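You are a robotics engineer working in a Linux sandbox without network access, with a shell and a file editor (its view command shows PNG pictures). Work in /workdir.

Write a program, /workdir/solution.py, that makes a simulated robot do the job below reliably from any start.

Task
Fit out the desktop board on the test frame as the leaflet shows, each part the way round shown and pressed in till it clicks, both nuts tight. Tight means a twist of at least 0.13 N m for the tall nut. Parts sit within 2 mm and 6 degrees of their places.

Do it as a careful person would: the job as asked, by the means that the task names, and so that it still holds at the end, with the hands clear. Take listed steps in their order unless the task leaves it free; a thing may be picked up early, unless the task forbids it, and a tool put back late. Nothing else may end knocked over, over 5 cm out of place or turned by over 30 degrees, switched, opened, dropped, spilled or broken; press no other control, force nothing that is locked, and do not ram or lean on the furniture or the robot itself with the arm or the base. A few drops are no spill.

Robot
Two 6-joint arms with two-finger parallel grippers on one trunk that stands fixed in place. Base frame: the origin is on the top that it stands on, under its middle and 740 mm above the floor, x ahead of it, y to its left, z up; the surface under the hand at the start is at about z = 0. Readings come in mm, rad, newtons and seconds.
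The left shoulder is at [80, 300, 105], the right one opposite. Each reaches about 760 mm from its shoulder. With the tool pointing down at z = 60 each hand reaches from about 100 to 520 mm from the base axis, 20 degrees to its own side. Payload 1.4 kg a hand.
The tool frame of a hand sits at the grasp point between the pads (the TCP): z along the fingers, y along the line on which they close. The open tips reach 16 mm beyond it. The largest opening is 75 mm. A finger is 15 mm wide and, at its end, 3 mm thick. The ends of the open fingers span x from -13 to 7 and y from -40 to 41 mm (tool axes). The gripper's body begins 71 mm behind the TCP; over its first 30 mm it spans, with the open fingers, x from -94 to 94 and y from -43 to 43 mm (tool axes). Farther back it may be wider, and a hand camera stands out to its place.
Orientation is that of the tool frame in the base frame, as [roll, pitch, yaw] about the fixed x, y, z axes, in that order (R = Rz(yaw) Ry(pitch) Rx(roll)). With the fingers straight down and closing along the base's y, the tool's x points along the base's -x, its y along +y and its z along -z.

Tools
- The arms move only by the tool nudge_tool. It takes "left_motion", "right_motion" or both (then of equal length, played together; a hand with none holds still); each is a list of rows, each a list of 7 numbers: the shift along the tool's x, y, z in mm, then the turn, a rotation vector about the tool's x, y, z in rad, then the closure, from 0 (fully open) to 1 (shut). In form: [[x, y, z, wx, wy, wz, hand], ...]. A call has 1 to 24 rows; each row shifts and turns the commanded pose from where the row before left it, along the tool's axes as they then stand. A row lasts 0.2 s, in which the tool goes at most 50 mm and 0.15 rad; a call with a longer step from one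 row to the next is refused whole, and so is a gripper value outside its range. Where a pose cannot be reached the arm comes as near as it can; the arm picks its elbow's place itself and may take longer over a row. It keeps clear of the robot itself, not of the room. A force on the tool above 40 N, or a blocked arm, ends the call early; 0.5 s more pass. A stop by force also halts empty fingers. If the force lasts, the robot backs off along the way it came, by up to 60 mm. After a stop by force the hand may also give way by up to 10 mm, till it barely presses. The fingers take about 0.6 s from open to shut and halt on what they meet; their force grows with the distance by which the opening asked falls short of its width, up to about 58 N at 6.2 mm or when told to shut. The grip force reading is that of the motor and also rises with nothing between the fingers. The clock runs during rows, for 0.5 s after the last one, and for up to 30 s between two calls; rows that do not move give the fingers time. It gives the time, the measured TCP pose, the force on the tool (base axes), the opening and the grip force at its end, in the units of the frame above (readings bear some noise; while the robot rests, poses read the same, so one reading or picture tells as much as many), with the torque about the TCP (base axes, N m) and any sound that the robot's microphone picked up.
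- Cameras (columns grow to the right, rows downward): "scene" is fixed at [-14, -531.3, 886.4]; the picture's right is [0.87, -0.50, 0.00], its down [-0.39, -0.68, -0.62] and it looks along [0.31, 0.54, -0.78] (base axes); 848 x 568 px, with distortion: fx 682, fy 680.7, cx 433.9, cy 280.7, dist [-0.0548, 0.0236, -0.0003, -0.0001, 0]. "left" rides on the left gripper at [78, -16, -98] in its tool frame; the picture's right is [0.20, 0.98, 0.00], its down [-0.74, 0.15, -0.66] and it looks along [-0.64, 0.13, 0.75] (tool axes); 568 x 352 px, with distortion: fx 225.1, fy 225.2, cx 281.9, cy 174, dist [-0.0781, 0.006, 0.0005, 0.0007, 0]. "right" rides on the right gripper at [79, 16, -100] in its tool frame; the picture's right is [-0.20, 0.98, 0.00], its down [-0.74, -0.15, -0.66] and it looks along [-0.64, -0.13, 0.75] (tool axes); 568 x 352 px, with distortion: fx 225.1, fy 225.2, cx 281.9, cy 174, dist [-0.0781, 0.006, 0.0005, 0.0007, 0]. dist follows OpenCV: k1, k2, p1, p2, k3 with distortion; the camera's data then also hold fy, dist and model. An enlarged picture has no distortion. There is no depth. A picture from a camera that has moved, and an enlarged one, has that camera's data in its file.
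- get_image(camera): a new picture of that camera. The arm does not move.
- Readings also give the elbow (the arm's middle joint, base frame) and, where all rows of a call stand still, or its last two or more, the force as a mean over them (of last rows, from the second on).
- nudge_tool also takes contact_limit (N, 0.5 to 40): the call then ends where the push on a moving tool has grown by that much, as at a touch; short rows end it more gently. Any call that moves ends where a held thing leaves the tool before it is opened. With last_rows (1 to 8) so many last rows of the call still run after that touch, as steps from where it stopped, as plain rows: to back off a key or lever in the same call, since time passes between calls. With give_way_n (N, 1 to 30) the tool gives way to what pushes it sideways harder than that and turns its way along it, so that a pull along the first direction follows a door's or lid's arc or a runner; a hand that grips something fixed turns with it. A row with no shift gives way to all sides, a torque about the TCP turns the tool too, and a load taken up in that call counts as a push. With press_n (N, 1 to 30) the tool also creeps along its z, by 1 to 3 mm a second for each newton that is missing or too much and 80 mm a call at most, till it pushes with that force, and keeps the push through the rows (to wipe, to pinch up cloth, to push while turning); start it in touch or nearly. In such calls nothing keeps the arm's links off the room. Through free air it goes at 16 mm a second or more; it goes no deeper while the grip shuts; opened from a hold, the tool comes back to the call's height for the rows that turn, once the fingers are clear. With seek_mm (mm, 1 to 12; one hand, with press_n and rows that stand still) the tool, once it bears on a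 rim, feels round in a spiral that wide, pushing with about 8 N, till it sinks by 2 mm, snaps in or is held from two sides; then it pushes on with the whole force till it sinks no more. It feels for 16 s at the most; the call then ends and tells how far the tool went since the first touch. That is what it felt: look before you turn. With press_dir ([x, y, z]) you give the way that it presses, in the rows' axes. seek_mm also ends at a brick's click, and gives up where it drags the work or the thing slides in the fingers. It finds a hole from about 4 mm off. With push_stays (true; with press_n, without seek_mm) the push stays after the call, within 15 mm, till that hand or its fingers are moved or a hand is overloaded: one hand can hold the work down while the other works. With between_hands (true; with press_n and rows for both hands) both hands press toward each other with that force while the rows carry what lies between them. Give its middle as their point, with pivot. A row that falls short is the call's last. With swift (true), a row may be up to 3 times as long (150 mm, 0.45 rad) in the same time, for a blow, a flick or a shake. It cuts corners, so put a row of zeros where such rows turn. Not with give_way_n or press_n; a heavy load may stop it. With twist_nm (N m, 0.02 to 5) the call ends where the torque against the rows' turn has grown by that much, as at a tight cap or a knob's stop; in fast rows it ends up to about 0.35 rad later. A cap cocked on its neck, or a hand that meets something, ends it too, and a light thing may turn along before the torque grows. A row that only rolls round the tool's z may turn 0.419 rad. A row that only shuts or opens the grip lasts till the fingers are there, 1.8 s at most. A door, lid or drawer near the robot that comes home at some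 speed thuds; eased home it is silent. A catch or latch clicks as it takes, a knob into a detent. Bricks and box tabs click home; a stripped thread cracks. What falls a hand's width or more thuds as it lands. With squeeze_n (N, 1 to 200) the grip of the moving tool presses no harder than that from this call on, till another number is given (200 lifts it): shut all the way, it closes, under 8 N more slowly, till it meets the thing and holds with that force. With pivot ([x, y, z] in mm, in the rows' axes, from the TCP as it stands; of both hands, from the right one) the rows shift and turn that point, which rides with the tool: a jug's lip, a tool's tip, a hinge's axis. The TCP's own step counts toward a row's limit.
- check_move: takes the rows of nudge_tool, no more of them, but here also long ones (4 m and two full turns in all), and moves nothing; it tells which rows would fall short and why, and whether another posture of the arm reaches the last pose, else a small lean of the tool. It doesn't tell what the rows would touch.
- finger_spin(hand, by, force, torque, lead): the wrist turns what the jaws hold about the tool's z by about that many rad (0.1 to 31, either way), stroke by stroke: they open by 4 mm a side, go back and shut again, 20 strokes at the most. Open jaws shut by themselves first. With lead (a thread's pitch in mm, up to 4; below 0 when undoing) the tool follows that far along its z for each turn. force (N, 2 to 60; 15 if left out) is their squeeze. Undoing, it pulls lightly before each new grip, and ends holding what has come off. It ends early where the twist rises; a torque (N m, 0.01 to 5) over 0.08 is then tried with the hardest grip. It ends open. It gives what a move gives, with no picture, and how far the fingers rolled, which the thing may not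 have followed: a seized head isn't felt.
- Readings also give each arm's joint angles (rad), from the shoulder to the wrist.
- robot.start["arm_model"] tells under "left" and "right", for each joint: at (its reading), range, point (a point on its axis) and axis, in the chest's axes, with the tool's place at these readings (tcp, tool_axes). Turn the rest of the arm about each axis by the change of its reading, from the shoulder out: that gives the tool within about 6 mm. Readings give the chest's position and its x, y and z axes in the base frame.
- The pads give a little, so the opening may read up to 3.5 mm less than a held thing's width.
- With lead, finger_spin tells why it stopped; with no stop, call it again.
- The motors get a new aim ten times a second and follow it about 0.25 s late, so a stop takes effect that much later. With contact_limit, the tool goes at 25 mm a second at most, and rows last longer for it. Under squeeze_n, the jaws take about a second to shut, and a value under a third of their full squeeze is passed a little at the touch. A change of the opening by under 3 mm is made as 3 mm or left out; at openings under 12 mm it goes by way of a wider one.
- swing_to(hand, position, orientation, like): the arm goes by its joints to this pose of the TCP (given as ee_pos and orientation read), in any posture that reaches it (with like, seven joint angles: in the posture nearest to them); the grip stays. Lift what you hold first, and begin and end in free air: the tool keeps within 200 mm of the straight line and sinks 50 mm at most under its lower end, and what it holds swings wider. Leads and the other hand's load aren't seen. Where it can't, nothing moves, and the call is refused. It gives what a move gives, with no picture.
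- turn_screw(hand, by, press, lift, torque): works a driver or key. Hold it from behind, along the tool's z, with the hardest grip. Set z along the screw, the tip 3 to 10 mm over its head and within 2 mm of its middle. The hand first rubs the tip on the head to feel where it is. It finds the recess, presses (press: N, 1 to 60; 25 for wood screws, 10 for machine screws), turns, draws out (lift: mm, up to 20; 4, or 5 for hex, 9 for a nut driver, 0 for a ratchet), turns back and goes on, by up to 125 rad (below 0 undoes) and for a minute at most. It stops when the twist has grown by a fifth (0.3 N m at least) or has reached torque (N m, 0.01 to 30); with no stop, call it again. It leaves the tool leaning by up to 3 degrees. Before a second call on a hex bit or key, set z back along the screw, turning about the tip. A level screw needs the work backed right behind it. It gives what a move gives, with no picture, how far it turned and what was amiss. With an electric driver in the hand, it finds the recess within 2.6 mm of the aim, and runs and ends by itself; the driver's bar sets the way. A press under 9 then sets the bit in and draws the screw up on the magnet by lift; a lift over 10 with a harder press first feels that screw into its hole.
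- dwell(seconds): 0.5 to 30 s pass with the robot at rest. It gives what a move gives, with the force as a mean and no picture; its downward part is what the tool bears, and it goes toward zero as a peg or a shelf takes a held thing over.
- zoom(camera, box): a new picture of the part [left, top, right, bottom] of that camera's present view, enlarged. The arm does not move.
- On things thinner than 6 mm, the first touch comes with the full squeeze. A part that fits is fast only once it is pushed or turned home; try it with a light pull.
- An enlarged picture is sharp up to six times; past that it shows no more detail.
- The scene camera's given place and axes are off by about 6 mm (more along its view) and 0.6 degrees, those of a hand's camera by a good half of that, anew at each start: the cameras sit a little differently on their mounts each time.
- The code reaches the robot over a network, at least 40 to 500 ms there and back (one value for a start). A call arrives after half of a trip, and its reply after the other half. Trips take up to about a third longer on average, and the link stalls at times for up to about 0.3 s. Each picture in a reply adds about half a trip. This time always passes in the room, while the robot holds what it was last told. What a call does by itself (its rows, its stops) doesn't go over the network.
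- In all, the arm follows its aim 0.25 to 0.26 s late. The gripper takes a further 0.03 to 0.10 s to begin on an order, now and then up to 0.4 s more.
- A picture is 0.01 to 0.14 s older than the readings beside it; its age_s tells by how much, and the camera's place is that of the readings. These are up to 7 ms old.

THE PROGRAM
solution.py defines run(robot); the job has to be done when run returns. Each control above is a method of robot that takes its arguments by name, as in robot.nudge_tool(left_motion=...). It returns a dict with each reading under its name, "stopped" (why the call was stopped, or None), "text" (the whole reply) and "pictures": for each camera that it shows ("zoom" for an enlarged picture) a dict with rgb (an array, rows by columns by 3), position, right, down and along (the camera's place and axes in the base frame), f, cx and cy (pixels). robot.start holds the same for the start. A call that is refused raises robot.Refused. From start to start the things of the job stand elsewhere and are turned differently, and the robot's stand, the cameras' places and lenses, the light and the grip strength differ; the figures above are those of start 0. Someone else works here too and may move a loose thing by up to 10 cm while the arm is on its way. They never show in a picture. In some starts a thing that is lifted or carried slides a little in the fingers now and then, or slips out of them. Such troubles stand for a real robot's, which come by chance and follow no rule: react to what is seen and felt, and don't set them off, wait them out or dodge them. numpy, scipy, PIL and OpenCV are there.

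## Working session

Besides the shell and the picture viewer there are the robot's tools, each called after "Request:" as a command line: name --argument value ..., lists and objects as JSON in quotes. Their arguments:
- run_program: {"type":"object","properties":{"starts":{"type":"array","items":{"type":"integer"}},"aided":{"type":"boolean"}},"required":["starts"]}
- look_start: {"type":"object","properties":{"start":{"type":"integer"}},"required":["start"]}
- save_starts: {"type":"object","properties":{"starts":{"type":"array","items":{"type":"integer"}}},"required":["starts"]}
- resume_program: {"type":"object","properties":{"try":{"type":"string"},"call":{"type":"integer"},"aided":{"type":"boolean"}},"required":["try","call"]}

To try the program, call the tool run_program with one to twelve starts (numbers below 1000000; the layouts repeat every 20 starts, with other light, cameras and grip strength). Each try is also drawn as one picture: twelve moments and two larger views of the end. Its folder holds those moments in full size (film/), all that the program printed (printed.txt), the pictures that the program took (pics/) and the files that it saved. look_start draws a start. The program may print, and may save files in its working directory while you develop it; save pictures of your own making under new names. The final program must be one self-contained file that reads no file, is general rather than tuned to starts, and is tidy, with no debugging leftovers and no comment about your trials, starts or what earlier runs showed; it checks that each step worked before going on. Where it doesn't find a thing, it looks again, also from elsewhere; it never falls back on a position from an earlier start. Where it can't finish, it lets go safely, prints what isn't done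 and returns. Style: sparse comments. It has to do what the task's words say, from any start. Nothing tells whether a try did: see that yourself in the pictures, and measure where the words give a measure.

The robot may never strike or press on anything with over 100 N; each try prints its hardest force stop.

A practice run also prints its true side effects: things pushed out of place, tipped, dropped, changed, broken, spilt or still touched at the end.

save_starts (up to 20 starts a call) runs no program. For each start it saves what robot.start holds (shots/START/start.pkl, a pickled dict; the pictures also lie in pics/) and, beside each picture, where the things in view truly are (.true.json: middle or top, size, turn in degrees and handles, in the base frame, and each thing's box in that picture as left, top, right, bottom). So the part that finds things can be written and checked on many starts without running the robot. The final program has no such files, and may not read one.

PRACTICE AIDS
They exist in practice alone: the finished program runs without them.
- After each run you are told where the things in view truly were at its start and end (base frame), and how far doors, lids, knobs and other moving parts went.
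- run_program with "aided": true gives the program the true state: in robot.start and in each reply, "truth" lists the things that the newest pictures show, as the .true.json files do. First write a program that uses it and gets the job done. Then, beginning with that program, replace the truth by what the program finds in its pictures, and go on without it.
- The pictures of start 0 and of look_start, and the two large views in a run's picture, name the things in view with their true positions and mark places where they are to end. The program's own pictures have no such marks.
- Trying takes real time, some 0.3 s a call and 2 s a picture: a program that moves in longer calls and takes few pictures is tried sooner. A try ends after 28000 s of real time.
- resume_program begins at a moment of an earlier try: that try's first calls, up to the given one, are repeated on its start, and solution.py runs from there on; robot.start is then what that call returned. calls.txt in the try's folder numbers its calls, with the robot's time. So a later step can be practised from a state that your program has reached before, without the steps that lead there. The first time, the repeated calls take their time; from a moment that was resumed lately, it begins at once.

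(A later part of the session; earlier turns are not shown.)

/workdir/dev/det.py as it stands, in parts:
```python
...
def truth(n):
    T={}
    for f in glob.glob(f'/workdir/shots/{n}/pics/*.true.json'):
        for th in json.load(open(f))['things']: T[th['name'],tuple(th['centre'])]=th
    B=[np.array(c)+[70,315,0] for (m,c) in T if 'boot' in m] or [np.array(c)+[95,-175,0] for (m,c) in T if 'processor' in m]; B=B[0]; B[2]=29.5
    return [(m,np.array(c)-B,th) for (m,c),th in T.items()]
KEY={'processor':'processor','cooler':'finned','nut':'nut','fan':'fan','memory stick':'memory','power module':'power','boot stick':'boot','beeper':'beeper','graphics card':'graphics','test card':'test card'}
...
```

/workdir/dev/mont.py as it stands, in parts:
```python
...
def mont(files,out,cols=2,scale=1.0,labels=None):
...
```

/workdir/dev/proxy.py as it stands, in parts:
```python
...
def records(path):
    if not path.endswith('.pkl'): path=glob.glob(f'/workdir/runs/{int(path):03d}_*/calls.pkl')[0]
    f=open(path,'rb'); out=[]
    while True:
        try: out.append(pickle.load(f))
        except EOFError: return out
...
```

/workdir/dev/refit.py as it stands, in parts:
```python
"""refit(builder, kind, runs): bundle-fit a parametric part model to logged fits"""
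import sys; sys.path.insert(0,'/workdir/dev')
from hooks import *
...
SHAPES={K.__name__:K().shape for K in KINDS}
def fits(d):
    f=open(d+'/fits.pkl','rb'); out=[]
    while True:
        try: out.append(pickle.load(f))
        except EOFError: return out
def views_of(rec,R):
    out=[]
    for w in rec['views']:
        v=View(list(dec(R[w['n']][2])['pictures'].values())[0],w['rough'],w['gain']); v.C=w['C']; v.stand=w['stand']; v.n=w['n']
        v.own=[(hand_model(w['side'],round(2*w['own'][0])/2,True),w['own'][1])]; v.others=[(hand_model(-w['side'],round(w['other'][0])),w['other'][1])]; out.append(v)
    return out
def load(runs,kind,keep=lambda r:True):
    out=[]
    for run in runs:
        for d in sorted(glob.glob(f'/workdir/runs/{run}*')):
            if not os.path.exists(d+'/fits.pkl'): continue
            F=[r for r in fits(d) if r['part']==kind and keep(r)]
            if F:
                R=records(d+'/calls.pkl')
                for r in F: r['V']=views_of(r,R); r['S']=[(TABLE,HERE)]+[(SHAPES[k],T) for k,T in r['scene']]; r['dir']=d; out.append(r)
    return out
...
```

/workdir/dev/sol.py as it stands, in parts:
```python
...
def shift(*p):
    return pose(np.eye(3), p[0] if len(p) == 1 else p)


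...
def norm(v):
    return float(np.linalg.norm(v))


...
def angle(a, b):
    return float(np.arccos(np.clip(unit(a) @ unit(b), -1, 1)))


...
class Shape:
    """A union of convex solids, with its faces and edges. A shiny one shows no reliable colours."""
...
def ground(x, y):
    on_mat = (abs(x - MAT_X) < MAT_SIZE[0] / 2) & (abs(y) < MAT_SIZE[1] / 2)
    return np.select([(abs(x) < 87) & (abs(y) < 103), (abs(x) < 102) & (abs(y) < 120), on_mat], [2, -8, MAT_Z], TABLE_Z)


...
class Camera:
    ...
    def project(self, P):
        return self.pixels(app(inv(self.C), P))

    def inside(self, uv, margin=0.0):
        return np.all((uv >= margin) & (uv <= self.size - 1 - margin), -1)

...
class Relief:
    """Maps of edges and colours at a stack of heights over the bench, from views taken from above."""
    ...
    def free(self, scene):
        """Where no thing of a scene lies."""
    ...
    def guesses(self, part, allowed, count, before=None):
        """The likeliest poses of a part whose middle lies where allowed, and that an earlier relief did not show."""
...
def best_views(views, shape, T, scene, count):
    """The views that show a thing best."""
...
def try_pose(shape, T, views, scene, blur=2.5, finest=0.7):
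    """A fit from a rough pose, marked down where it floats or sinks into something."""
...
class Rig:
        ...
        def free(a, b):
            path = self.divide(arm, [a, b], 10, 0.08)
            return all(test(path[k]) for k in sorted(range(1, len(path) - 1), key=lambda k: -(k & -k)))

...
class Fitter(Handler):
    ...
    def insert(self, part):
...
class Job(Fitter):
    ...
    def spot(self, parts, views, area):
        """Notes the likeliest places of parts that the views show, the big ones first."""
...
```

```bash
cd /workdir; cat > /tmp/u4.py <<'E'
import sys; sys.path.insert(0,'/workdir/dev')
from refit import *
# frozen-at-hover vs logged free fits
for run in sys.argv[2:]:
  d=glob.glob(f'/workdir/runs/025_start{run}')[0]; R=records(d+'/calls.pkl'); F=fits(d); hand=None; line=''
  for a,b in zip(F,F[1:]):
    if b['part'] not in sys.argv[1].split(','): continue
    if not(a['held'] and b['held']==a['held'] and b['n']-a['n']==5 and len(a['views'])==4 and len(b['views'])==4): hand=None; continue
    h=a['held']; va,vb=[[v for v in r['views'] if v['stand']==h][0] for r in (a,b)]
    if hand is None: hand=inv(va['C'])@a['T']; line+=f"\n{run} {a['part'][:4]} {a['n']} e{a['e']:.2f}:"
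    S=[(TABLE,HERE)]+[(SHAPES[q],T) for q,T in b['scene']]; V=views_of(b,R); blur=1.2
    for v in V: v.doubt=np.diag(np.repeat([0.4+0.6*blur,0.002+0.003*blur],3))
    T0=vb['rough']@hand
    f=Fit(SHAPES[b['part']],T0,np.diag(np.repeat([.02,.0004],3)),V,S,blur,True,h,.2)
    g=Fit(SHAPES[b['part']],T0,np.diag(np.repeat([.4,.01],3)),V,S,blur,True,h,.2)
    line+=f" {f.edges*100:.0f}/{g.edges*100:.0f}({norm((f.T-g.T)[:2,3]):.1f})"
  print(line,end='')
E
python3 /tmp/u4.py Graphics 21 24 37 20 30 & python3 /tmp/u4.py Beeper 35 38 24 20 > /tmp/o2.txt; wait; cat /tmp/o2.txt; python3 /tmp/u4.py Memory,Fan,Processor,Boot,Tester,Nut,Power,Cooler 38 33
```

```text
21 Grap 1067 e0.79: 72/82(1.1) 70/76(0.9) 74/77(0.6) 64/67(1.5) 73/83(1.0) 68/79(1.1) 71/80(1.0) 74/75(0.4)
21 Grap 1118 e0.61: 47/69(2.1) 63/64(0.9) 53/71(1.8) 52/69(1.6) 64/67(1.2) 65/68(1.3) 46/62(2.4) 50/73(2.7)
21 Grap 1169 e0.67: 55/78(3.0) 72/73(0.4) 53/81(3.4) 54/80(3.2) 54/75(2.5) 57/76(2.0) 71/71(0.3) 71/72(0.4)
21 Grap 1220 e0.69: 62/69(0.6) 59/65(1.0) 59/67(0.8) 55/59(1.0) 64/70(0.6) 67/71(0.6) 61/62(0.3) 50/68(1.2)
24 Grap 996 e0.78: 76/73(2.5) 67/78(1.0) 70/71(0.5) 73/75(2.2) 71/73(0.4) 82/83(0.2) 66/70(0.7) 69/74(0.5)
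24 Grap 1047 e0.56: 29/44(1.7)
24 Grap 1056 e0.55: 43/60(3.0) 48/62(2.1) 42/61(3.2) 56/61(1.7) 42/61(3.4) 57/58(2.3) 40/63(3.5)
24 Grap 1102 e0.57: 52/57(1.1) 54/60(1.9) 45/59(2.7) 54/59(1.9) 35/54(3.7) 57/59(0.5) 47/62(2.3) 55/56(1.6)
37 Grap 1605 e0.85: 79/79(0.0) 78/82(1.0) 78/81(1.0) 77/83(1.1) 71/74(2.2) 74/78(2.5) 76/77(0.1) 80/81(0.1)
37 Grap 1656 e0.75: 77/80(1.0) 76/79(1.3) 75/75(0.1) 83/83(0.0) 73/79(1.1) 65/76(1.1)
20 Grap 1001 e0.70: 65/66(0.1) 64/65(0.1) 64/64(0.1)
30 Grap 1153 e0.73: 70/70(0.1) 73/73(0.1) 71/72(0.2) 70/70(0.1)
35 Beep 1013 e0.78: 58/67(0.1) 62/69(0.0) 61/67(0.5) 60/62(0.2) 61/67(0.1) 57/66(0.4) 61/68(0.1) 61/58(0.2)
35 Beep 1063 e0.78: 66/71(0.1) 64/68(0.2) 61/67(0.3) 62/66(0.1) 64/69(0.1) 64/69(0.1) 62/68(0.1) 61/69(0.2)
35 Beep 1169 e0.77: 73/73(0.1) 72/72(0.0) 68/70(0.6)
38 Beep 1044 e0.81: 72/73(0.1) 69/70(0.3) 68/70(0.2) 66/71(0.2) 67/73(0.3) 67/75(0.3) 77/80(0.2) 77/80(0.0)
38 Beep 1095 e0.73: 66/73(0.1) 68/74(0.1) 65/73(0.1) 63/71(0.1) 66/73(0.1) 72/80(0.1) 78/81(0.2) 73/77(0.2) 60/65(0.1)
24 Beep 883 e0.88: 69/72(0.2) 77/69(0.1) 74/76(0.1)
20 Beep 947 e0.92: 71/81(0.1) 64/72(0.4)
38 Proc 78 e0.83: 83/83(0.0) 79/79(0.0) 77/77(0.0) 78/78(0.0) 82/82(0.0) 79/79(0.0) 84/84(0.0) 78/78(0.0) 83/83(0.0) 78/78(0.0) 81/80(0.0) 79/79(0.0) 84/83(0.0) 80/80(0.1) 82/81(0.0) 80/80(0.0) 82/82(0.0) 82/81(0.0) 79/79(0.0) 81/81(0.0) 77/77(0.0) 82/82(0.0) 83/83(0.0)
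38 Cool 222 e0.83: 82/82(0.1) 81/81(0.0) 82/82(0.1) 83/83(0.1) 81/81(0.1) 82/81(0.1) 80/80(0.1)
38 Nut 302 e0.89: 87/87(0.0) 83/90(0.3)
38 Nut 483 e0.89: 86/87(0.1) 87/87(0.0) 88/88(0.0) 84/85(0.1) 88/89(0.1)
38 Fan 635 e0.79: 73/75(0.1) 72/73(0.1) 72/73(0.1) 71/72(0.1)
38 Memo 684 e0.77: 78/79(0.2) 79/80(0.1) 77/78(0.1) 77/77(0.1) 81/81(0.1)
38 Memo 797 e0.71: 78/78(0.6) 71/71(0.2) 73/73(0.1) 76/77(0.5)
38 Powe 891 e0.72: 76/77(0.1) 74/75(0.1) 70/71(0.1) 75/76(0.1) 75/76(0.1) 74/76(0.1)
38 Boot 951 e0.68: 76/79(0.1) 73/75(0.0) 74/75(0.1) 75/77(0.1) 75/75(0.0) 74/76(0.1) 72/74(0.1)
38 Test 1244 e0.79: 81/81(0.0) 78/78(0.0) 81/81(0.1)
33 Proc 81 e0.75: 75/75(0.0) 80/80(0.0) 80/80(0.0) 81/81(0.0)
33 Cool 129 e0.77: 75/76(0.1) 76/77(0.2)
33 Nut 184 e0.92: 87/88(0.1) 87/88(0.1) 83/84(0.1)
33 Nut 382 e0.89: 88/88(0.0) 88/89(0.0) 78/89(0.3)
33 Fan 526 e0.81: 68/69(0.0) 74/75(0.1) 68/67(0.0)
33 Memo 608 e0.82: 79/79(0.3) 82/82(0.5) 81/81(0.2) 82/82(0.1) 81/82(0.1) 81/81(0.1) 77/79(0.9)
33 Memo 716 e0.80: 73/73(0.1) 73/73(0.1) 73/72(0.1) 75/76(0.1) 72/73(0.5) 78/80(0.4)
33 Powe 852 e0.71: 65/66(0.0) 65/65(0.1)
33 Boot 893 e0.83: 74/72(0.1) 75/73(0.1) 73/70(0.1) 62/63(0.4)
33 Test 1091 e0.74: 79/81(0.2) 78/80(0.2) 78/80(0.1) 71/77(0.2)
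```

```bash
cd /workdir; python3 dev/lg.py 025_start37 0 560 | grep -E "spot|inspect|look|##|plan" | cut -c1-250 | head -50
```

```text
58 spot proc(-95 175 -14)+3 cool(103 169 -22)+3 nut(23 -173 -11)+3 nut(41 389 -13)+3 fan(118 292 -23)+3 memo(-33 250 -20)+3 memo(12 250 -22)+1 powe(43 -341 -15)+3 boot(-70 -315 -21)+0 beep(-131 -146 -16)+3 grap(-43 -243 0)+3 test(60 -244 -21)+0
58 ## > processor
62 inspect processor e0.82 c0.65 t0.82 at (-95.1 175.3 -15.0) z (-0.00 -0.00 1.00)
62 plan processor 0.7 ['r tip(0 0 -1) z(0.0 0.0 -1.0) w37.5']
73 plan processor -0.5 ['r tip(1 -0 1) z(0.0 0.0 -1.0) w37.5']
106 ## ok processor 0.3 0.2 0.5 k0
106 ## > cooler
111 inspect cooler e0.84 c0.64 t0.84 at (102.6 169.6 -22.2) z (-0.00 0.00 1.00)
111 plan cooler 0.3 ['l tip(0 -2 16) z(0.0 -0.3 -1.0) w54']
121 plan cooler -0.4 ['l tip(0 -2 13) z(0.0 -0.2 -1.0) w54']
151 ## ok cooler 0.2 0.2 0.1 k0 | ## > nut
156 inspect nut e0.35 c0.42 t0.29 at (23.5 -172.5 -10.2) z (0.99 -0.09 -0.11)
160 inspect nut e0.52 c0.50 t0.51 at (15.2 -173.6 -13.5) z (-0.99 -0.07 -0.09)
160 -- look_near nut | spot nut(15 -88 12)+3
172 inspect nut e0.51 c0.69 t0.51 at (12.8 -91.9 15.7) z (0.98 -0.00 -0.20)
176 inspect nut e0.51 c0.51 t0.51 at (15.7 -173.3 -16.5) z (-1.00 -0.01 0.01)
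180 inspect nut e0.46 c0.58 t0.46 at (19.7 -178.0 -22.0) z (0.99 0.06 0.15)
184 inspect nut e0.31 c0.51 t0.31 at (94.2 -70.5 -14.1) z (-0.11 -0.98 0.17)
184 -- look_everywhere nut
244 spot nut(39 387 -16)+3 nut(36 386 -14)+3 fan(118 292 -22)+3 memo(-33 250 -20)+3 memo(16 250 -22)+1 powe(43 -341 -15)+3 boot(-70 -315 -21)+0 beep(-131 -146 -14)+3 grap(-43 -243 0)+3 test(61 -244 -21)+1
249 inspect nut e0.46 c0.53 t0.46 at (58.4 348.2 -8.8) z (-0.43 0.86 -0.28)
253 inspect nut e0.33 c0.58 t0.33 at (172.2 370.4 -24.0) z (-0.10 0.98 0.15)
258 inspect nut e0.34 c0.54 t0.34 at (-102.2 78.7 4.7) z (0.26 0.86 -0.44)
258 -- look_under nut
263 inspect graphics card e0.84 c0.59 t0.84 at (-42.9 -242.4 0.3) z (-0.01 -0.99 -0.15)
273 plan graphics card 5.5 ['r tip(14 -3 30) z(-0.3 -1.0 0.0) w60', 'l tip(-1 -5 25) z(0.9 0.0 0.5) w11.5', 'r tip(2 -5 41) z(0.3 0.0 -1.0) w11.5']
275 -- let_go graphics card | r jaws 74.9 | -- look_near nut | spot nut(16 -173 -15)+3
289 inspect nut e0.37 c0.44 t0.33 at (10.3 -171.3 -11.9) z (-0.97 -0.06 -0.24)
293 inspect nut e0.35 c0.39 t0.28 at (46.5 -323.3 -19.9) z (0.99 0.13 0.11)
297 inspect nut e0.37 c0.48 t0.36 at (60.7 -110.8 -7.5) z (1.00 -0.01 0.01)
301 inspect nut e0.58 c0.34 t0.39 at (73.6 -315.3 -13.1) z (-1.00 -0.05 -0.06)
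301 -- look_under nut
301 ## nut: the nut is not to be found
301 -- withdraw  | -- look_near nut | spot nut(68 -177 -12)+3
314 inspect nut e0.41 c0.48 t0.39 at (68.8 -175.0 -19.1) z (-0.98 0.02 0.19)
318 inspect nut e0.31 c0.55 t0.31 at (19.1 -177.7 -18.0) z (1.00 0.08 -0.00)
322 inspect nut e0.36 c0.44 t0.31 at (-10.7 -184.0 -11.1) z (1.00 -0.03 0.05)
326 inspect nut e0.25 c0.37 t0.19 at (23.9 -313.5 -11.7) z (0.02 -1.00 -0.02)
326 -- look_everywhere nut
386 spot nut(63 350 -14)+3 nut(37 385 -18)+3 fan(118 292 -22)+3 memo(16 250 -21)+3 memo(-33 250 -20)+1 powe(43 -341 -15)+3 boot(-70 -315 -21)+0 beep(-131 -146 -14)+3 grap(-114 -319 -9)+3 test(60 -244 -21)+1
391 inspect nut e0.51 c0.53 t0.51 at (58.4 348.8 -11.6) z (-0.47 0.87 -0.18)
395 inspect nut e0.29 c0.59 t0.29 at (165.3 375.7 -20.0) z (0.04 1.00 -0.06)
399 inspect nut e0.29 c0.60 t0.27 at (193.5 379.7 -12.6) z (0.01 0.95 -0.32)
399 -- look_under nut | -- look_under nut
399 ## nut: the nut is not to be found
399 -- withdraw  | -- look_near nut | spot nut(40 387 -17)+3
412 inspect nut e0.39 c0.55 t0.39 at (168.4 326.6 -29.4) z (0.36 0.85 0.37)
416 inspect nut e0.33 c0.60 t0.33 at (178.6 229.5 -23.7) z (-0.26 -0.96 0.13)
420 inspect nut e0.54 c0.56 t0.54 at (171.1 256.0 -24.7) z (0.08 -0.97 0.24)
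420 -- look_everywhere nut
```

```bash
cd /workdir; cat > /tmp/u5.py <<'E'
import sys; sys.path.insert(0,'/workdir/dev')
from views import *
V=pickle.load(open('/workdir/runs/025_start37/first.pkl','rb'))
ims=[]
for p in (-140,304,-15),(53,370,-15):
    row=[]
    for v in V:
        uv=v.project(np.array(p,float))
        if v.inside(uv,20):
            im=cv2.getRectSubPix(np.ascontiguousarray(v.rgb[...,::-1]),(140,140),tuple(map(float,uv)))
            row.append(cv2.resize((np.clip(im,0,1)*255).astype(np.uint8),None,fx=2.4,fy=2.4,interpolation=cv2.INTER_CUBIC))
    print(len(row)); ims+=(row+[row[0]*0]*4)[:4]
mont(ims,'/tmp/a.png',4,1); print([v.arm.gain for v in V[::9]])
E
python3 /tmp/u5.py
```

```text
3
2
[array([0.84, 0.91, 0.91], dtype=float32), array([0.71, 0.77, 0.75], dtype=float32)]
```

View /tmp/a.png

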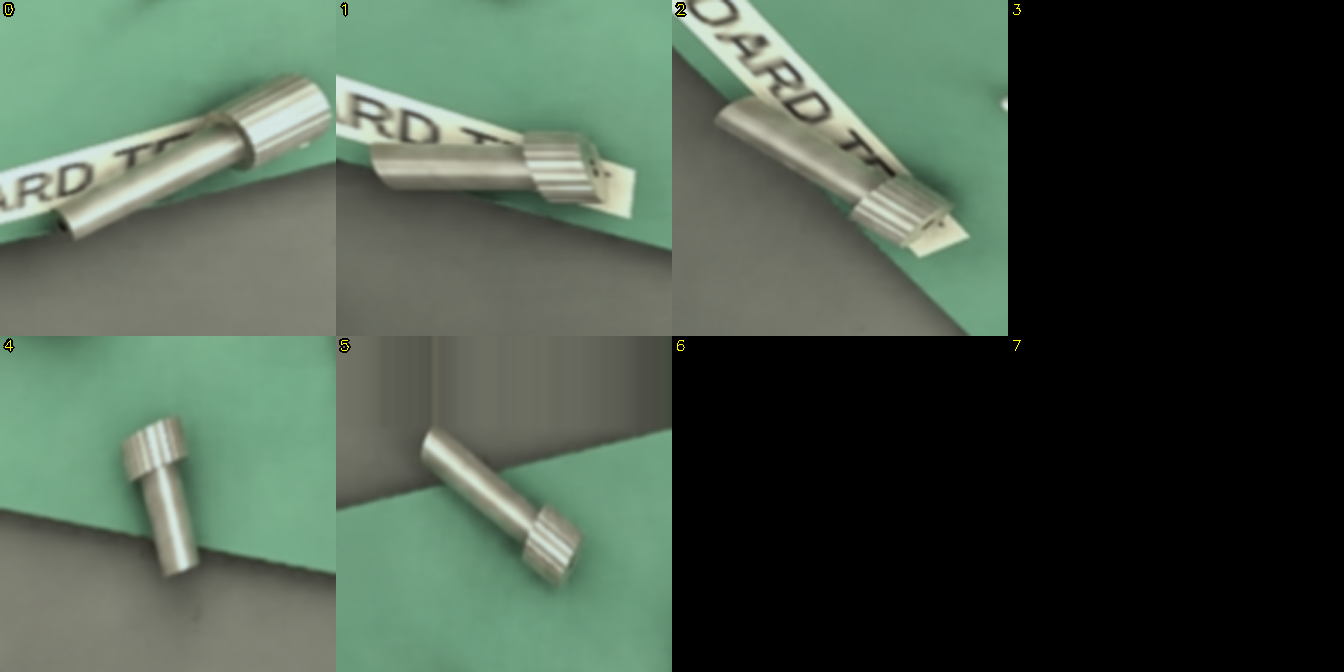

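```bash
cd /workdir; cat dev/det.py; cat src/b_models.py | sed -n 1,126p
```

```text
import sys,glob,json; sys.path.insert(0,'/workdir/dev')
from dbg import *
def survey(n):
    f=sorted(glob.glob(f'/workdir/runs/*_start{n}/survey.pkl'))[-1]
    V,L,R=pickle.load(open(f,'rb'))
    for v in V: v.rgb=v.rgb.astype(np.float32)
    return V,L,R
def truth(n):
    T={}
    for f in glob.glob(f'/workdir/shots/{n}/pics/*.true.json'):
        for th in json.load(open(f))['things']: T[th['name'],tuple(th['centre'])]=th
    B=[np.array(c)+[70,315,0] for (m,c) in T if 'boot' in m] or [np.array(c)+[95,-175,0] for (m,c) in T if 'processor' in m]; B=B[0]; B[2]=29.5
    return [(m,np.array(c)-B,th) for (m,c),th in T.items()]
KEY={'processor':'processor','cooler':'finned','nut':'nut','fan':'fan','memory stick':'memory','power module':'power','boot stick':'boot','beeper':'beeper','graphics card':'graphics','test card':'test card'}
def detect(n,verbose=True):
    V,L,R=survey(n); TR=truth(n); t=time.time()
    rel=Relief(V,(-240,-460),(160,460)); P=rel.P
    allowed=np.float32((abs(P[...,0])>100)|(abs(P[...,1])>118))
    parts=[K() for K in KINDS]; scene=[(TABLE,HERE)]; out=[]
    for p in sorted(parts,key=lambda p:-np.prod(p.shape.high-p.shape.low)):
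        F=search(p,rel,None,scene,allowed); f=F[0]; p.T=f.T; p.fit=f; scene=scene+[(p.shape,p.T)]
        c=app(f.T,p.shape.centre); tr=[(norm(c-x),th) for m,x,th in TR if KEY[p.name] in m]
        d,th=min(tr,key=lambda a:a[0]) if tr else (-1,{'tilt':-1})
        tilt=np.degrees(angle(f.T[:3,2],EZ))
        other=[g for g in F if gap(g.T@shift(p.shape.centre),f.T@shift(p.shape.centre))[0]>12]
        bad=d>7 or abs(tilt-th['tilt'])>12
        if bad or verbose or p.name in('nut','beeper'): out.append(f"{p.name[:4]}{'!' if bad else ''} {f.quality:.2f}/{other[0].quality if other else 0:.2f}"+(f"(d{d:.0f} t{tilt:.0f}/{th['tilt']} e{f.edges:.2f} c{f.colours:.2f})" if bad or verbose else ''))
    print(n,f'{time.time()-t:.0f}s',' '.join(out),flush=True)
    pickle.dump([p.T for p in parts],open(f'/workdir/dev/det/{n}.pkl','wb'))
    return parts,V,rel
if __name__=='__main__':
    for n in sys.argv[1:]: detect(int(n),len(sys.argv)<3)


# ---------------------------------------------------------------- models
# The world frame sits on the middle of the board's top, with the robot's axes. Millimetres throughout.

TABLE_Z, MAT_Z = -29.5, -21.5
BLUE, GREEN, MAT, PINK = (.27, .43, .66), (.33, .58, .36), (.45, .64, .51), (.9, .68, .72)
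RED, ORANGE, YELLOW, GOLD = (.85, .28, .24), (.9, .6, .2), (.95, .75, .2), (.85, .75, .42)
WHITE, CREAM, STEEL, GREY = (.9, .88, .85), (.88, .85, .72), (.75, .73, .7), (.62, .62, .63)
SLATE, BROWN, DARK, BLACK = (.47, .46, .45), (.4, .3, .22), (.27, .27, .28), (.14, .14, .14)
CORNERS = list(itertools.product((-1, 1), repeat=2))
CPU_X, CPU_Y, STUD_Y = 8, -18, (-58, 22)
MAT_X, MAT_SIZE = -10, (280, 760)


def board_model():
    solids = prism(rounded(0, 0, 170, 202, 3), -1.6, 0, BLUE, round_=True)
    solids += prism(rounded(0, 0, 200, 236, 7.5), -18.2, -10.7, GREY, round_=True)
    solids += box(CPU_X, CPU_Y, 43.8, 43.8, 0, 4, DARK) + box(CPU_X, CPU_Y, 31, 31, 4, 4.05, GOLD)
    for u, v in CORNERS:
        solids += wall(0, CPU_X + u * 10.1, CPU_X + u * 21.9, CPU_Y + v * 19, CPU_Y + v * 21.9, 4, 6.6, 1.2, DARK)
        solids += wall(1, CPU_Y + v * 10.1, CPU_Y + v * 21.9, CPU_X + u * 19, CPU_X + u * 21.9, 4, 6.6, 1.2, DARK)
        solids += rod(80 * u, 96 * v, 5.3, 0, 0.6, STEEL, 12)
    solids += prism([(-22, 12), (-12.8, 12), (-22, 2.8)], 0, 0.05, ORANGE) + box(30, -80.5, 10, 3, 0, 0.05, ORANGE)
    for y in STUD_Y:
        solids += rod(CPU_X, y, 7, 0, 7.5, STEEL, 12, faint=True) + rod(CPU_X, y, 4, 7.5, 18.7, STEEL, 12)
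        solids += taper(ring(CPU_X, y, 4, 12), ring(CPU_X, y, 2.2, 12), 18.7, 19.9, STEEL)
    for x in -46, -71:
        solids += box(x, -24, 1.8, 133.4, 0, 1, DARK, faint=True)
        for s in -1, 1:
            solids += wall(1, -90.7, 42.7, x + s * 0.9, x + s * 3.5, 0, 7.45, 1.2, WHITE)
            solids += wall(0, x - 3.45, x + 3.45, s * 66.7 - 24, s * 72.85 - 24, 0, 17.1, 2.7, CREAM)
    for *size, height, colour in ((8, 66, 89.4, 7.2, 85, 1.95, 9.6, ORANGE), (38, 92, 29.5, 7.2, 24.5, 1.95, 9.6, WHITE),
                                  (68, 25, 8.55, 14.5, 4.6, 10.5, 9.1, CREAM), (30, -90, 56, 14, 51.3, 9.4, 11.05, WHITE),
                                  (68, -38, 8.6, 16, 5.3, 12.7, 12.5, (.5, .55, .6))):
        solids += pocket(*size, 0, height, 1.2, colour) + box(*size[:2], *size[4:], 0, 2, DARK, faint=True)
    solids += box(-52, 84, 22, 22, 0, 4.45, WHITE)
    for y in range(-44, 7, 10):
        solids += box(44, y, 7.6, 7.6, 0, 5.5, SLATE)
    for x, y in (52, 44), (42, 44), (72, -6), (56, -68), (46, -68):
        solids += rod(x, y, 6.5, 0, 7.55, (.5, .58, .7), 12, top=WHITE)
    for x, y in (53.2, 16.9), (28.6, 41.6), (-69.8, 86.3), (70.7, 79.1):
        solids += box(x, y, 7.1, 7.1, 0, 0.8, DARK)
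    return solids


def bench_model():
    """The mat with the test frame's foot and the holders."""
    solids = prism(rounded(MAT_X, 0, *MAT_SIZE, 8), TABLE_Z, MAT_Z, BROWN, top=MAT, round_=True)
    solids += box(0, 0, 208, 246, MAT_Z, -17.5, DARK, faint=True)
    for u, v in CORNERS:
        solids += box(91 * u, 123 * v, 33, 8, MAT_Z, -12, DARK, faint=True)
    for *size, top in ((15, 250, 19.4, 145.6, 8.2, 133.9, -8.4), (-35, 250, 19.4, 145.6, 8.2, 133.9, -8.4),
                       (60, -315, 63.5, 21.5, 51.4, 9.3, -13), (-70, -315, 17.3, 24.7, 5.3, 12.5, -12.5),
                       (-70, -245, 16.6, 22.5, 4.6, 10.6, -14.5)):
        solids += pocket(*size, MAT_Z, top, 0.5, PINK)
    for *size, top in ((20, -180, 96, 14, -14.5), (10, -187, 50, 7.5, -8.3), (60, -250, 37, 14, -14.5),
                       (-95, 175, 24, 24, -13.5)):
        solids += box(*size, MAT_Z, top, PINK, faint=True)
    for y in 250, 305:
        solids += rod(-95, y, 3.3, MAT_Z, -9.5, STEEL, 12)
    return solids + box(-137.2, 317, 14.1, 82, MAT_Z, MAT_Z + 0.05, CREAM, faint=True)


def room_model():
    """The table, and the space behind the mat where the leaflet stands."""
    return (block(-600, 600, -900, 900, TABLE_Z - 200, TABLE_Z, SLATE, faint=True),
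            slab([(150, TABLE_Z), (600, TABLE_Z), (600, 250), (240, 250)], -900, 900, WHITE, faint=True))


def stand_model():
    """The robot's own fixed parts, in its base frame."""
    solids = rod(15, 0, 150, 0, 90, GREY, 8, faint=True) + rod(15, 0, 80, 90, 900, GREY, 8, faint=True)
    for y in -300, 300:
        solids += box(60, y, 76, 205, 0, 22, DARK, faint=True) + rod(60, y, 100, 22, 135, DARK, 8, faint=True)
    return solids


FINGER = ((16, 6, -4.6, 0, 2.6), (8, 6.5, -12.2, 0, 3.9), (-2, 6.5, -20.8, 0.1, 5.55), (-14, 6.5, -31.9, 0.95, 8.15),
          (-28, 6.5, -44.1, 1.7, 14.15), (-42, 6.5, -62.7, 2.85, 19.9), (-52, 6.5, -95, 3, 25), (-67, 6.5, -95, 3, 25))
TIP = FINGER[0][0]


def finger_model(side, opening, sweep=0.0):
    cuts = [[(x, side * (opening / 2 + y), z)
             for x, y in ((front, inner), (back, inner), (back, outer + sweep), (front, outer + sweep))]
            for z, front, back, inner, outer in FINGER]
    return sum((loft(a, b, BLACK, faint=b[0][2] < -42) for a, b in zip(cuts, cuts[1:])), [])


def body_model(side):
    y = 16 * side
    return (block(-95, 14, -47, 47, -86, -59, BLACK, faint=True) + rod(-44, 0, 62, -145, -86, BLACK, 8, faint=True)
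            + block(-97, -73, -22, 22, -112, -86, BLACK, faint=True)
            + block(-15, 75, min(y, 0) - 6, max(y, 0) + 6, -122, -108, BLACK, faint=True)
            + block(73, 105, y - 16, y + 16, -127, -91, BLACK, faint=True))


@lru_cache(maxsize=256)
def hand_model(side, opening, own=False, slack=0.0):
    """A gripper in its tool frame, with the room it takes to open by slack; for its own camera, without the camera."""
    return Shape(finger_model(-1, opening, slack / 2) + finger_model(1, opening, slack / 2)
                 + body_model(side)[:1 if own else None])


def finger_cloud():
    finger = Shape(finger_model(1, 0))
    return np.vstack([P[(P[:, 2] > z0) & (P[:, 2] <= z1)] for P, z0, z1 in (
        (finger.cloud(2.5), 4, 99), (finger.cloud(5), -25, 4), (finger.cloud(11), -99, -25))])


BOARD, BENCH, STAND = Shape(board_model()), Shape(bench_model()), Shape(stand_model())
TABLE, BACKDROP = map(Shape, room_model())
FIXTURES, HOLDERS = Shape(BOARD.solids + BENCH.solids), Shape(BENCH.solids[1:])
FINGER_CLOUD, BODY_CLOUD = finger_cloud(), {side: Shape(body_model(side)).cloud(14) for side in (-1, 1)}
HERE = np.eye(4)


def hand_cloud(side, opening):
    finger = FINGER_CLOUD + opening / 2 * EY
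    return np.vstack([finger, finger * [1, -1, 1], BODY_CLOUD[side]])


def ground(x, y):
    on_mat = (abs(x - MAT_X) < MAT_SIZE[0] / 2) & (abs(y) < MAT_SIZE[1] / 2)
    return np.select([(abs(x) < 87) & (abs(y) < 103), (abs(x) < 102) & (abs(y) < 120), on_mat], [2, -8, MAT_Z], TABLE_Z)
```

```bash
cd /workdir; ls runs/*/first.pkl | tr '\n' ' '; cat > dev/det3.py <<'E'
"""det3.py RUNGLOB..: spot() on first.pkl against the layout's truth"""
import sys,glob; sys.path.insert(0,'/workdir/dev')
from det import *
def one(d):
    n=int(d.split('start')[1].split('_')[0].split('/')[0]); TR=truth(n%20); t=time.time()
    if d.endswith('survey.pkl'):
        V=pickle.load(open(d,'rb'))[0]
        for v in V: v.rgb=v.rgb.astype(np.float32)
    else: V=pickle.load(open(d,'rb'))
    job=Job.__new__(Job); job.things=[K() for K in KINDS]; job.first_views=None
    job.spot(job.things,V,BENCH_AREA); out=[]
    for p in job.things:
        tr=[(x,th) for m,x,th in TR if KEY[p.name] in m]
        ok=[any(norm(app(T,p.shape.centre)-x)<7 and abs(np.degrees(angle(T[:3,2],EZ))-th['tilt'])<12 for x,th in tr) for T in [p.T]+p.guesses if T is not None]
        if tr and not(ok and ok[0]): out.append(f"{p.name[:4]}:{ok.index(True) if True in ok else 'MISS'}")
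    a,b=job.things[2:4]
    if a.T is not None and b.T is not None and gap(a.T,b.T)[0]<12: out.append('SAME')
    print(d.split('/')[-2][:3],n,f'{time.time()-t:.0f}s',*out,flush=True)
if __name__=='__main__':
    for g in sys.argv[1:]:
        for d in sorted(glob.glob(g)): one(d)
E
(OMP_NUM_THREADS=1 python3 dev/det3.py 'runs/025*/first.pkl' > /tmp/o1.txt 2>&1 &  OMP_NUM_THREADS=1 python3 dev/det3.py 'runs/024*/first.pkl' > /tmp/o2.txt 2>&1; wait); cat /tmp/o1.txt /tmp/o2.txt
```

```text
runs/024_start11/first.pkl runs/024_start16/first.pkl runs/024_start19/first.pkl runs/024_start2/first.pkl runs/024_start3/first.pkl runs/024_start5/first.pkl runs/024_start6/first.pkl runs/024_start7/first.pkl runs/024_start8/first.pkl runs/024_start9/first.pkl runs/025_start20/first.pkl runs/025_start21/first.pkl runs/025_start24/first.pkl runs/025_start30/first.pkl runs/025_start32/first.pkl runs/025_start33/first.pkl runs/025_start34/first.pkl runs/025_start35/first.pkl runs/025_start37/first.pkl runs/025_start38/first.pkl 025 20 25s
025 21 27s
025 24 25s
025 30 26s nut:3
025 32 27s
025 33 26s nut:MISS
025 34 25s
025 35 26s
025 37 27s nut:MISS
025 38 26s nut:2
024 11 26s nut:2 nut:2
024 16 26s nut:1
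024 19 24s
024 2 26s nut:1
024 3 27s nut:MISS
024 5 26s
024 6 23s
024 7 25s beep:MISS
024 8 28s
024 9 26s
```

```bash
cd /workdir; cat > /tmp/u6.py <<'E'
import sys,glob; sys.path.insert(0,'/workdir/dev')
from det import *
kind=sys.argv[1]; ims=[]
for run in sys.argv[2:]:
    d=glob.glob(f'/workdir/runs/{run}')[0]; n=int(d.split('start')[1]); TR=truth(n%20); V=pickle.load(open(d+'/first.pkl','rb'))
    job=pickle.load(open(sorted(glob.glob(d+'/cp/*'))[0],'rb'))
    for p in job.things: p.shape=Shape(type(p).solids,p.shiny)
    rel=Relief(V,*BENCH_AREA); p=[t for t in job.things if t.name==kind][0]
    scene=[(TABLE,HERE)]+[(t.shape,t.T) for t in job.things if t.name not in('nut','beeper')]
    allowed=np.float32(ground(rel.P[...,0],rel.P[...,1])<0)*rel.free(scene[1:])*np.where(rel.free([(HOLDERS,HERE)]),1,.7).astype(np.float32)
    G=rel.guesses(p,allowed,40); tr=[(x,th) for m,x,th in TR if KEY[kind] in m]
    print(run,'truth',[(x.round(),th['tilt']) for x,th in tr]); s=''
    for k,T in enumerate(G):
        c=app(T,p.shape.centre); true=any(norm(c-x)<12 for x,_ in tr)
        if k<12 or true:
            f=try_pose(p.shape,T,best_views(V,p.shape,T,scene,3),scene); ok=any(norm(app(f.T,p.shape.centre)-x)<7 for x,_ in tr)
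            s+=f" {k}{'*' if ok else '?' if true else ''}({c[0]:.0f},{c[1]:.0f})e{f.edges*100:.0f}c{f.colours*100:.0f}q{f.quality*100:.0f}"
    print(s)
    for x,_ in tr:
        for v in best_views(V,p.shape,shift(x)@shift(-p.shape.centre),scene,2):
            im=cv2.getRectSubPix(np.ascontiguousarray(v.rgb[...,::-1]),(110,110),tuple(map(float,v.project(x))))
            ims.append(cv2.resize((np.clip(im,0,1)*255).astype(np.uint8),None,fx=1.8,fy=1.8,interpolation=cv2.INTER_CUBIC))
mont(ims,'/tmp/a.png',8,1)
E
python3 /tmp/u6.py nut 025_start37 025_start33 024_start3 024_start11 025_start30 025_start38
```

```text
025_start37 truth [(array([-140.,  304.,  -14.]), 85), (array([ 53., 370., -14.]), 82)]
 0*(52,368)e71c55q53 1(48,-318)e69c45q46 2*(52,372)e67c57q51 3(48,-306)e63c48q44 4(-94,-96)e49c55q36 5(-136,342)e55c50q39 6(-6,-172)e68c58q52 7(46,-174)e74c52q54 8(66,-318)e54c48q37 9(-92,96)e61c66q49 10(-136,338)e59c53q43 11(26,-332)e47c49q33 22*(-136,298)e63c50q44 24*(-136,302)e68c55q51 26*(50,372)e66c56q50
025_start33 truth [(array([-135.,  342.,  -14.]), 85), (array([ 10., 390., -18.]), 98)]
 0*(12,390)e73c58q56 1*(10,390)e63c51q45 2(-136,298)e68c51q49 3(-94,96)e53c53q38 4(50,-318)e72c40q46 5(-82,110)e63c68q52 6(-8,-170)e62c48q43 7(-134,362)e59c45q40 8(-94,-94)e50c54q37 9(72,114)e56c54q41 10(66,-308)e51c46q34 11(44,-170)e67c47q46 21*(-134,342)e81c58q61
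024_start3 truth [(array([-43., 401., -22.]), 85), (array([-163.,  144.,  -22.]), 85)]
 0*(-44,400)e80c66q65 1*(-162,144)e70c55q52 2*(-162,148)e55c54q40 3*(-44,400)e59c59q45 4(50,-318)e77c42q50 5(68,-312)e62c49q44 6(-94,96)e57c58q44 7(-94,-96)e59c61q46 8(8,-184)e53c53q39 9(78,-114)e43c57q32 10*(-162,148)e53c51q38 11(-162,128)e57c52q41
024_start11 truth [(array([-153.,   46.,  -18.]), 70), (array([-118.,  399.,  -22.]), 85)]
 0*(-118,400)e61c49q43 1*(-116,398)e60c45q40 2(-134,360)e51c40q32 3(48,-318)e57c34q33 4(-94,-96)e50c55q37 5(-136,298)e68c43q45 6(-80,110)e61c69q50 7(-94,96)e55c52q40 8(-108,394)e52c46q36 9(-136,344)e69c47q47 10(68,-318)e58c33q33 11(-134,360)e51c40q32 12*(-154,46)e66c49q46 15*(-154,48)e56c46q38
025_start30 truth [(array([-168.,  194.,  -22.]), 85), (array([-143.,   47.,  -16.]), 90)]
 0*(-144,46)e78c61q61 1*(-166,194)e75c58q57 2(-94,96)e69c60q53 3*(-142,48)e72c56q54 4(-134,344)e65c41q41 5*(-164,194)e63c51q45 6(-78,108)e45c66q37 7(-136,298)e65c37q40 8(-94,-96)e54c70q45 9(-134,340)e65c36q39 10(72,-112)e47c51q34 11(-78,-110)e48c68q40 19*(-166,196)e66c59q50 29*(-168,192)e60c55q45 34*(-142,48)e62c56q47
025_start38 truth [(array([-140.,  354.,  -14.]), 81), (array([-138.,   40.,  -14.]), 85)]
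 0*(-138,40)e82c65q66 1(-94,-96)e61c70q51 2(-94,96)e60c67q50 3(-134,298)e62c35q36 4*(-140,42)e66c59q51 5(-78,-110)e60c66q48 6(-78,108)e41c59q31 7(78,112)e48c53q35 8?(-138,360)e61c55q45 9(-130,28)e51c43q33 10(88,106)e53c36q32 11(-128,336)e63c46q43 12*(-140,352)e67c54q49 22?(-140,360)e58c54q43
```

```bash
cd /workdir; python3 /tmp/u6.py beeper 024_start7 024_start19 024_start16 025_start34 025_start32; python3 dev/lg.py 025_start37 1470 1600 | cut -c1-220
```

```text
024_start7 truth [(array([  48., -156.,  -16.]), 90)]
 0?(50,-152)e57c47q39 1?(50,-152)e60c44q40 2?(52,-152)e60c45q40 3*(52,-152)e59c50q42 4(134,-204)e48c49q33 5(138,-206)e45c53q32 6(134,-204)e48c53q35 7(136,-208)e42c48q29 8(134,-186)e46c45q31 9(136,-182)e44c46q30 10(134,-168)e50c43q32 11(74,-316)e61c18q25 27?(42,-162)e59c35q35 35?(40,-160)e51c35q30
024_start19 truth []
 0(-80,386)e47c40q30 1(-118,-210)e65c59q50 2(-78,386)e36c37q22 3(-78,386)e45c37q28 4(-78,384)e56c39q35 5(-118,-210)e68c54q50 6(-118,-210)e75c56q56 7(-118,-210)e67c54q49 8(-14,386)e51c48q36 9(-20,382)e58c29q31 10(-68,392)e50c29q27 11(-6,382)e45c41q29
024_start16 truth [(array([-161.,   29.,  -24.]), 90)]
 0*(-160,28)e86c61q67 1*(-160,30)e81c61q63 2(134,-206)e52c39q33 3(138,-204)e53c46q36 4(-156,386)e51c34q30 5*(-160,30)e82c60q63 6*(-160,30)e76c61q59 7(138,-206)e50c45q34 8(-154,384)e58c34q34 9(-156,386)e49c36q29 10(136,-208)e48c41q31 11(134,-172)e49c42q32
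025_start34 truth [(array([-175.,   51.,  -24.]), 90)]
 0*(-174,52)e83c61q65 1*(-176,54)e77c61q60 2*(-174,52)e77c54q56 3*(-174,52)e90c65q73 4(138,-204)e53c62q42 5(134,-204)e52c59q40 6(138,-206)e54c61q42 7(136,-206)e53c61q41 8(134,-186)e42c57q32 9(136,-194)e43c54q31 10(94,388)e58c36q35 11(-106,-104)e60c40q38 18?(-166,48)e41c37q25
025_start32 truth [(array([-161.,   -5.,  -20.]), 109)]
 0*(-162,-6)e71c70q59 1*(-160,-6)e77c71q65 2*(-162,-6)e73c70q61 3*(-162,-6)e66c68q54 4(138,-204)e49c56q37 5(138,-204)e48c56q36 6(134,-204)e53c52q38 7(134,328)e61c38q33 8(-162,-370)e61c29q33 9(134,-170)e52c43q34 10(-154,-206)e44c34q26 11(138,-204)e55c58q42 15?(-154,2)e47c52q34

1470 r jaws 3.0 G50 | e0.82 c0.6
1472 plan beeper 2.3 ['r tip(-1 2 4) z(-0.2 0.9 0.3) w10.8', 'l tip(0 0 13) z(0.0 0.0 -1.0) w12']
1472 -- hand_over beeper | l jaws 24.3 | e0.71 c0.5 | e0.71 c0.6 | l jaws 11.4 G50 | r jaws 17.1 | e0.65 c0.5
1485 plan beeper -0.1 ['l tip(-1 -0 13) z(-0.1 -0.0 -1.0) w12']
1485 -- hover beeper
1488 e0.71 a0.00 c0.59 seat(-1.1 -2.6 30.4 -0.2 1.1 0.8)
1493 e0.82 a0.81 c0.67 seat(-1.2 -1.7 29.4 -0.5 1.4 1.7)
1498 e0.66 a0.78 c0.61 seat(1.9 3.0 9.9 1.6 -6.3 2.1)
1503 e0.79 a0.76 c0.61 seat(-1.4 -0.2 10.8 0.3 2.9 -0.7)
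1508 e0.66 a0.75 c0.59 seat(-0.2 -0.9 8.9 -0.0 0.1 44.5)
1508 ## beeper: the left arm cannot go straight there
1508 -- withdraw 
1510 e0.74 a0.00 c0.55 seat(0.8 -1.6 39.0 0.3 0.6 179.3)
1510 plan beeper 1.0 ['l tip(-1 -0 13) z(-0.0 0.0 -1.0) w12']
1510 -- hover beeper
1513 e0.70 a0.00 c0.58 seat(-2.6 0.0 30.2 0.1 1.0 0.1)
1518 e0.54 a0.77 c0.62 seat(0.5 2.7 33.4 -1.0 3.8 0.3)
1518 ## beeper: the beeper has shifted in the fingers
1518 -- withdraw 
1519 e0.72 a0.00 c0.57 seat(0.5 2.7 33.4 -1.0 3.6 0.2)
1519 plan beeper inf None | -- lay_down beeper
1519 plan beeper 0.2 ['l tip(0 0 13) z(0.0 0.0 -1.0) w12']
1522 ## beeper: the beeper has slipped out of the fingers
1522 -- withdraw  | l jaws 9.9 | -- look_near beeper | spot beep(166 108 -24)+3
1537 inspect beeper e0.71 c0.69 t0.71 at (164.7 108.4 -22.4) z (0.16 -0.99 -0.02)
1537 plan beeper inf None | -- move_aside beeper | -- move_aside beeper
1537 ## beeper: no hand can pick the beeper up
1537 -- withdraw 
1537 ## FAILED the beeper could not be fitted
1537 -- withdraw  | ## > graphics card
1542 inspect graphics card e0.88 c0.76 t0.88 at (-114.0 -319.1 -8.8) z (-0.50 -0.86 -0.02)
1542 plan graphics card 4.8 ['r tip(12 -5 30) z(-0.5 -0.9 0.0) w60', 'l tip(-1 -5 25) z(0.9 0.0 0.5) w11.5', 'r tip(2 -5 41) z(0.3 0.0 -1.0) w11.5']
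1542 -- grasp graphics card | r jaws 74.5 | e0.90 a0.79 c0.6 | e0.91 a0.90 c0.7 | r jaws 59.7 G10 | r jaws 59.7 G48 | e0.84 c0.6
1552 plan graphics card 3.8 ['r tip(14 -5 30) z(-0.5 -0.9 0.0) w60', 'l tip(-1 -5 25) z(0.9 0.0 0.5) w11.5', 'r tip(2 -5 41) z(0.3 0.0 -1.0) w11.5']
1552 -- hand_over graphics card | l jaws 23.2 | e0.70 c0.6 | e0.69 c0.5 | l jaws 11.4 G50 | r jaws 73.3 | e0.65 c0.2
1567 plan graphics card 2.1 ['l tip(-7 -9 34) z(0.6 -0.1 0.8) w11.5', 'r tip(2 -5 41) z(0.3 0.0 -1.0) w11.5']
1567 -- hand_over graphics card | r jaws 23.6 | e0.51 c0.4
1573 ## graphics card: the right arm cannot go straight there
1573 -- withdraw  | e0.61 c0.4
1575 plan graphics card 1.9 ['l tip(-12 -9 31) z(0.0 -0.1 1.0) w11.5', 'r tip(2 -5 41) z(0.3 0.0 -1.0) w11.5']
1575 -- hand_over graphics card | r jaws 23.6 | e0.48 c0.3
1581 ## graphics card: the right arm cannot go straight there
1581 -- withdraw  | e0.62 c0.3
1582 plan graphics card 2.3 ['l tip(-6 -5 35) z(0.5 -0.1 0.8) w11.5', 'r tip(2 -5 41) z(0.3 0.0 -1.0) w11.5']
1582 -- hand_over graphics card | r jaws 23.6 | e0.60 c0.5 | e0.67 c0.5 | r jaws 11.4 G50 | l jaws 25.5 | e0.84 c0.5
1596 plan graphics card -0.4 ['r tip(1 -5 42) z(0.3 0.0 -1.0) w11.5']
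1596 -- hover graphics card
1600 e0.73 a0.00 c0.68 seat(4.3 -3.1 34.3 1.0 -0.4 -1.8)
```

```bash
cd /workdir; python3 dev/lg.py 025_start32 955 1062 | cut -c1-260; grep -h "left the tool\|slipped" runs/02[345]*/log.txt | cut -c1-200; python3 - <<'E'
import json,glob
for n in 0,4,12,13:
  seen=set()
  for f in glob.glob(f'/workdir/shots/{n}/pics/*.true.json'):
    for th in json.load(open(f))['things']:
        if ('leaflet' in th['name'] or 'rumpled' in th['name']) and th['name'] not in seen: seen.add(th['name']); print(n,{k:v for k,v in th.items() if k in('name','centre','size','tilt','turn')})
E
```

```text
955 l 8 P30} tip (8.7 62.4 31.8) F (-1 0 28) open 11.4 G52  {'heard': 'snap'}
956 l 6 P1} tip (10.5 61.1 40.1) F (-5 4 9) open 11.4 G52  
956 -- let_go graphics card | l jaws 27.4
962 e0.70 a0.83 c0.62 seat(0.0 -0.1 -0.1 -0.0 0.1 -0.0)
962 ## ok graphics card 0.2 -0.1 0.1 k1
962 ## > test card
967 inspect test card e0.84 c0.62 t0.84 at (59.8 -245.6 -20.0) z (-0.00 -0.09 1.00)
967 plan test card 1.5 ['r tip(4 -3 38) z(0.5 0.0 -0.9) w7.9']
967 -- grasp test card | r jaws 24.3 | e0.62 a0.92 c0.4 | e0.64 a0.91 c0.3 | r jaws 6.9 G52 | e0.76 c0.4
976 plan test card 0.1 ['r tip(4 -4 38) z(0.5 -0.0 -0.9) w7.9']
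976 -- hover test card
978 ## test card: the test card has slipped out of the fingers
978 -- withdraw  | r jaws 9.9 | -- look_near test card | spot test(181 -137 -20)+1
992 inspect test card e0.28 c0.53 t0.28 at (180.9 -134.6 -7.8) z (0.32 0.92 -0.25)
996 inspect test card e0.27 c0.64 t0.27 at (217.5 -116.7 -8.2) z (-0.91 0.34 -0.25)
996 -- look_everywhere test card
1058 spot testNone+0 | -- look_under test card | -- look_under test card
1058 ## test card: the test card is not to be found
1058 -- withdraw  | -- look_near test card
1058 -- look_everywhere test card
[359 619s] ## nut: the nut has slipped out of the fingers
[173 358s] ## processor: the processor has slipped out of the fingers
[978 1485s] ## test card: the test card has slipped out of the fingers
[1209 1903s] ## graphics card: the graphics card has slipped out of the fingers
[1325 2619s] ## power module: the power module has slipped out of the fingers
[1522 2950s] ## beeper: the beeper has slipped out of the fingers
0 {'name': 'rumpled work t-shirt', 'centre': [592.0, -207.0, 44.0]}
0 {'name': 'desktop leaflet', 'centre': [625.0, 147.0, 133.0], 'size': [420.0, 193.0, 265.0], 'tilt': 0}
4 {'name': 'rumpled work t-shirt', 'centre': [542.0, -257.0, 44.0]}
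4 {'name': 'desktop leaflet', 'centre': [554.0, 165.0, 133.0], 'size': [420.0, 193.0, 265.0], 'tilt': 0}
12 {'name': 'rumpled work t-shirt', 'centre': [592.0, -257.0, 44.0]}
12 {'name': 'desktop leaflet', 'centre': [609.0, 86.0, 133.0], 'size': [420.0, 193.0, 265.0], 'tilt': 0}
13 {'name': 'rumpled work t-shirt', 'centre': [592.0, -307.0, 44.0]}
13 {'name': 'desktop leaflet', 'centre': [618.0, 43.0, 133.0], 'size': [420.0, 193.0, 265.0], 'tilt': 0}
```

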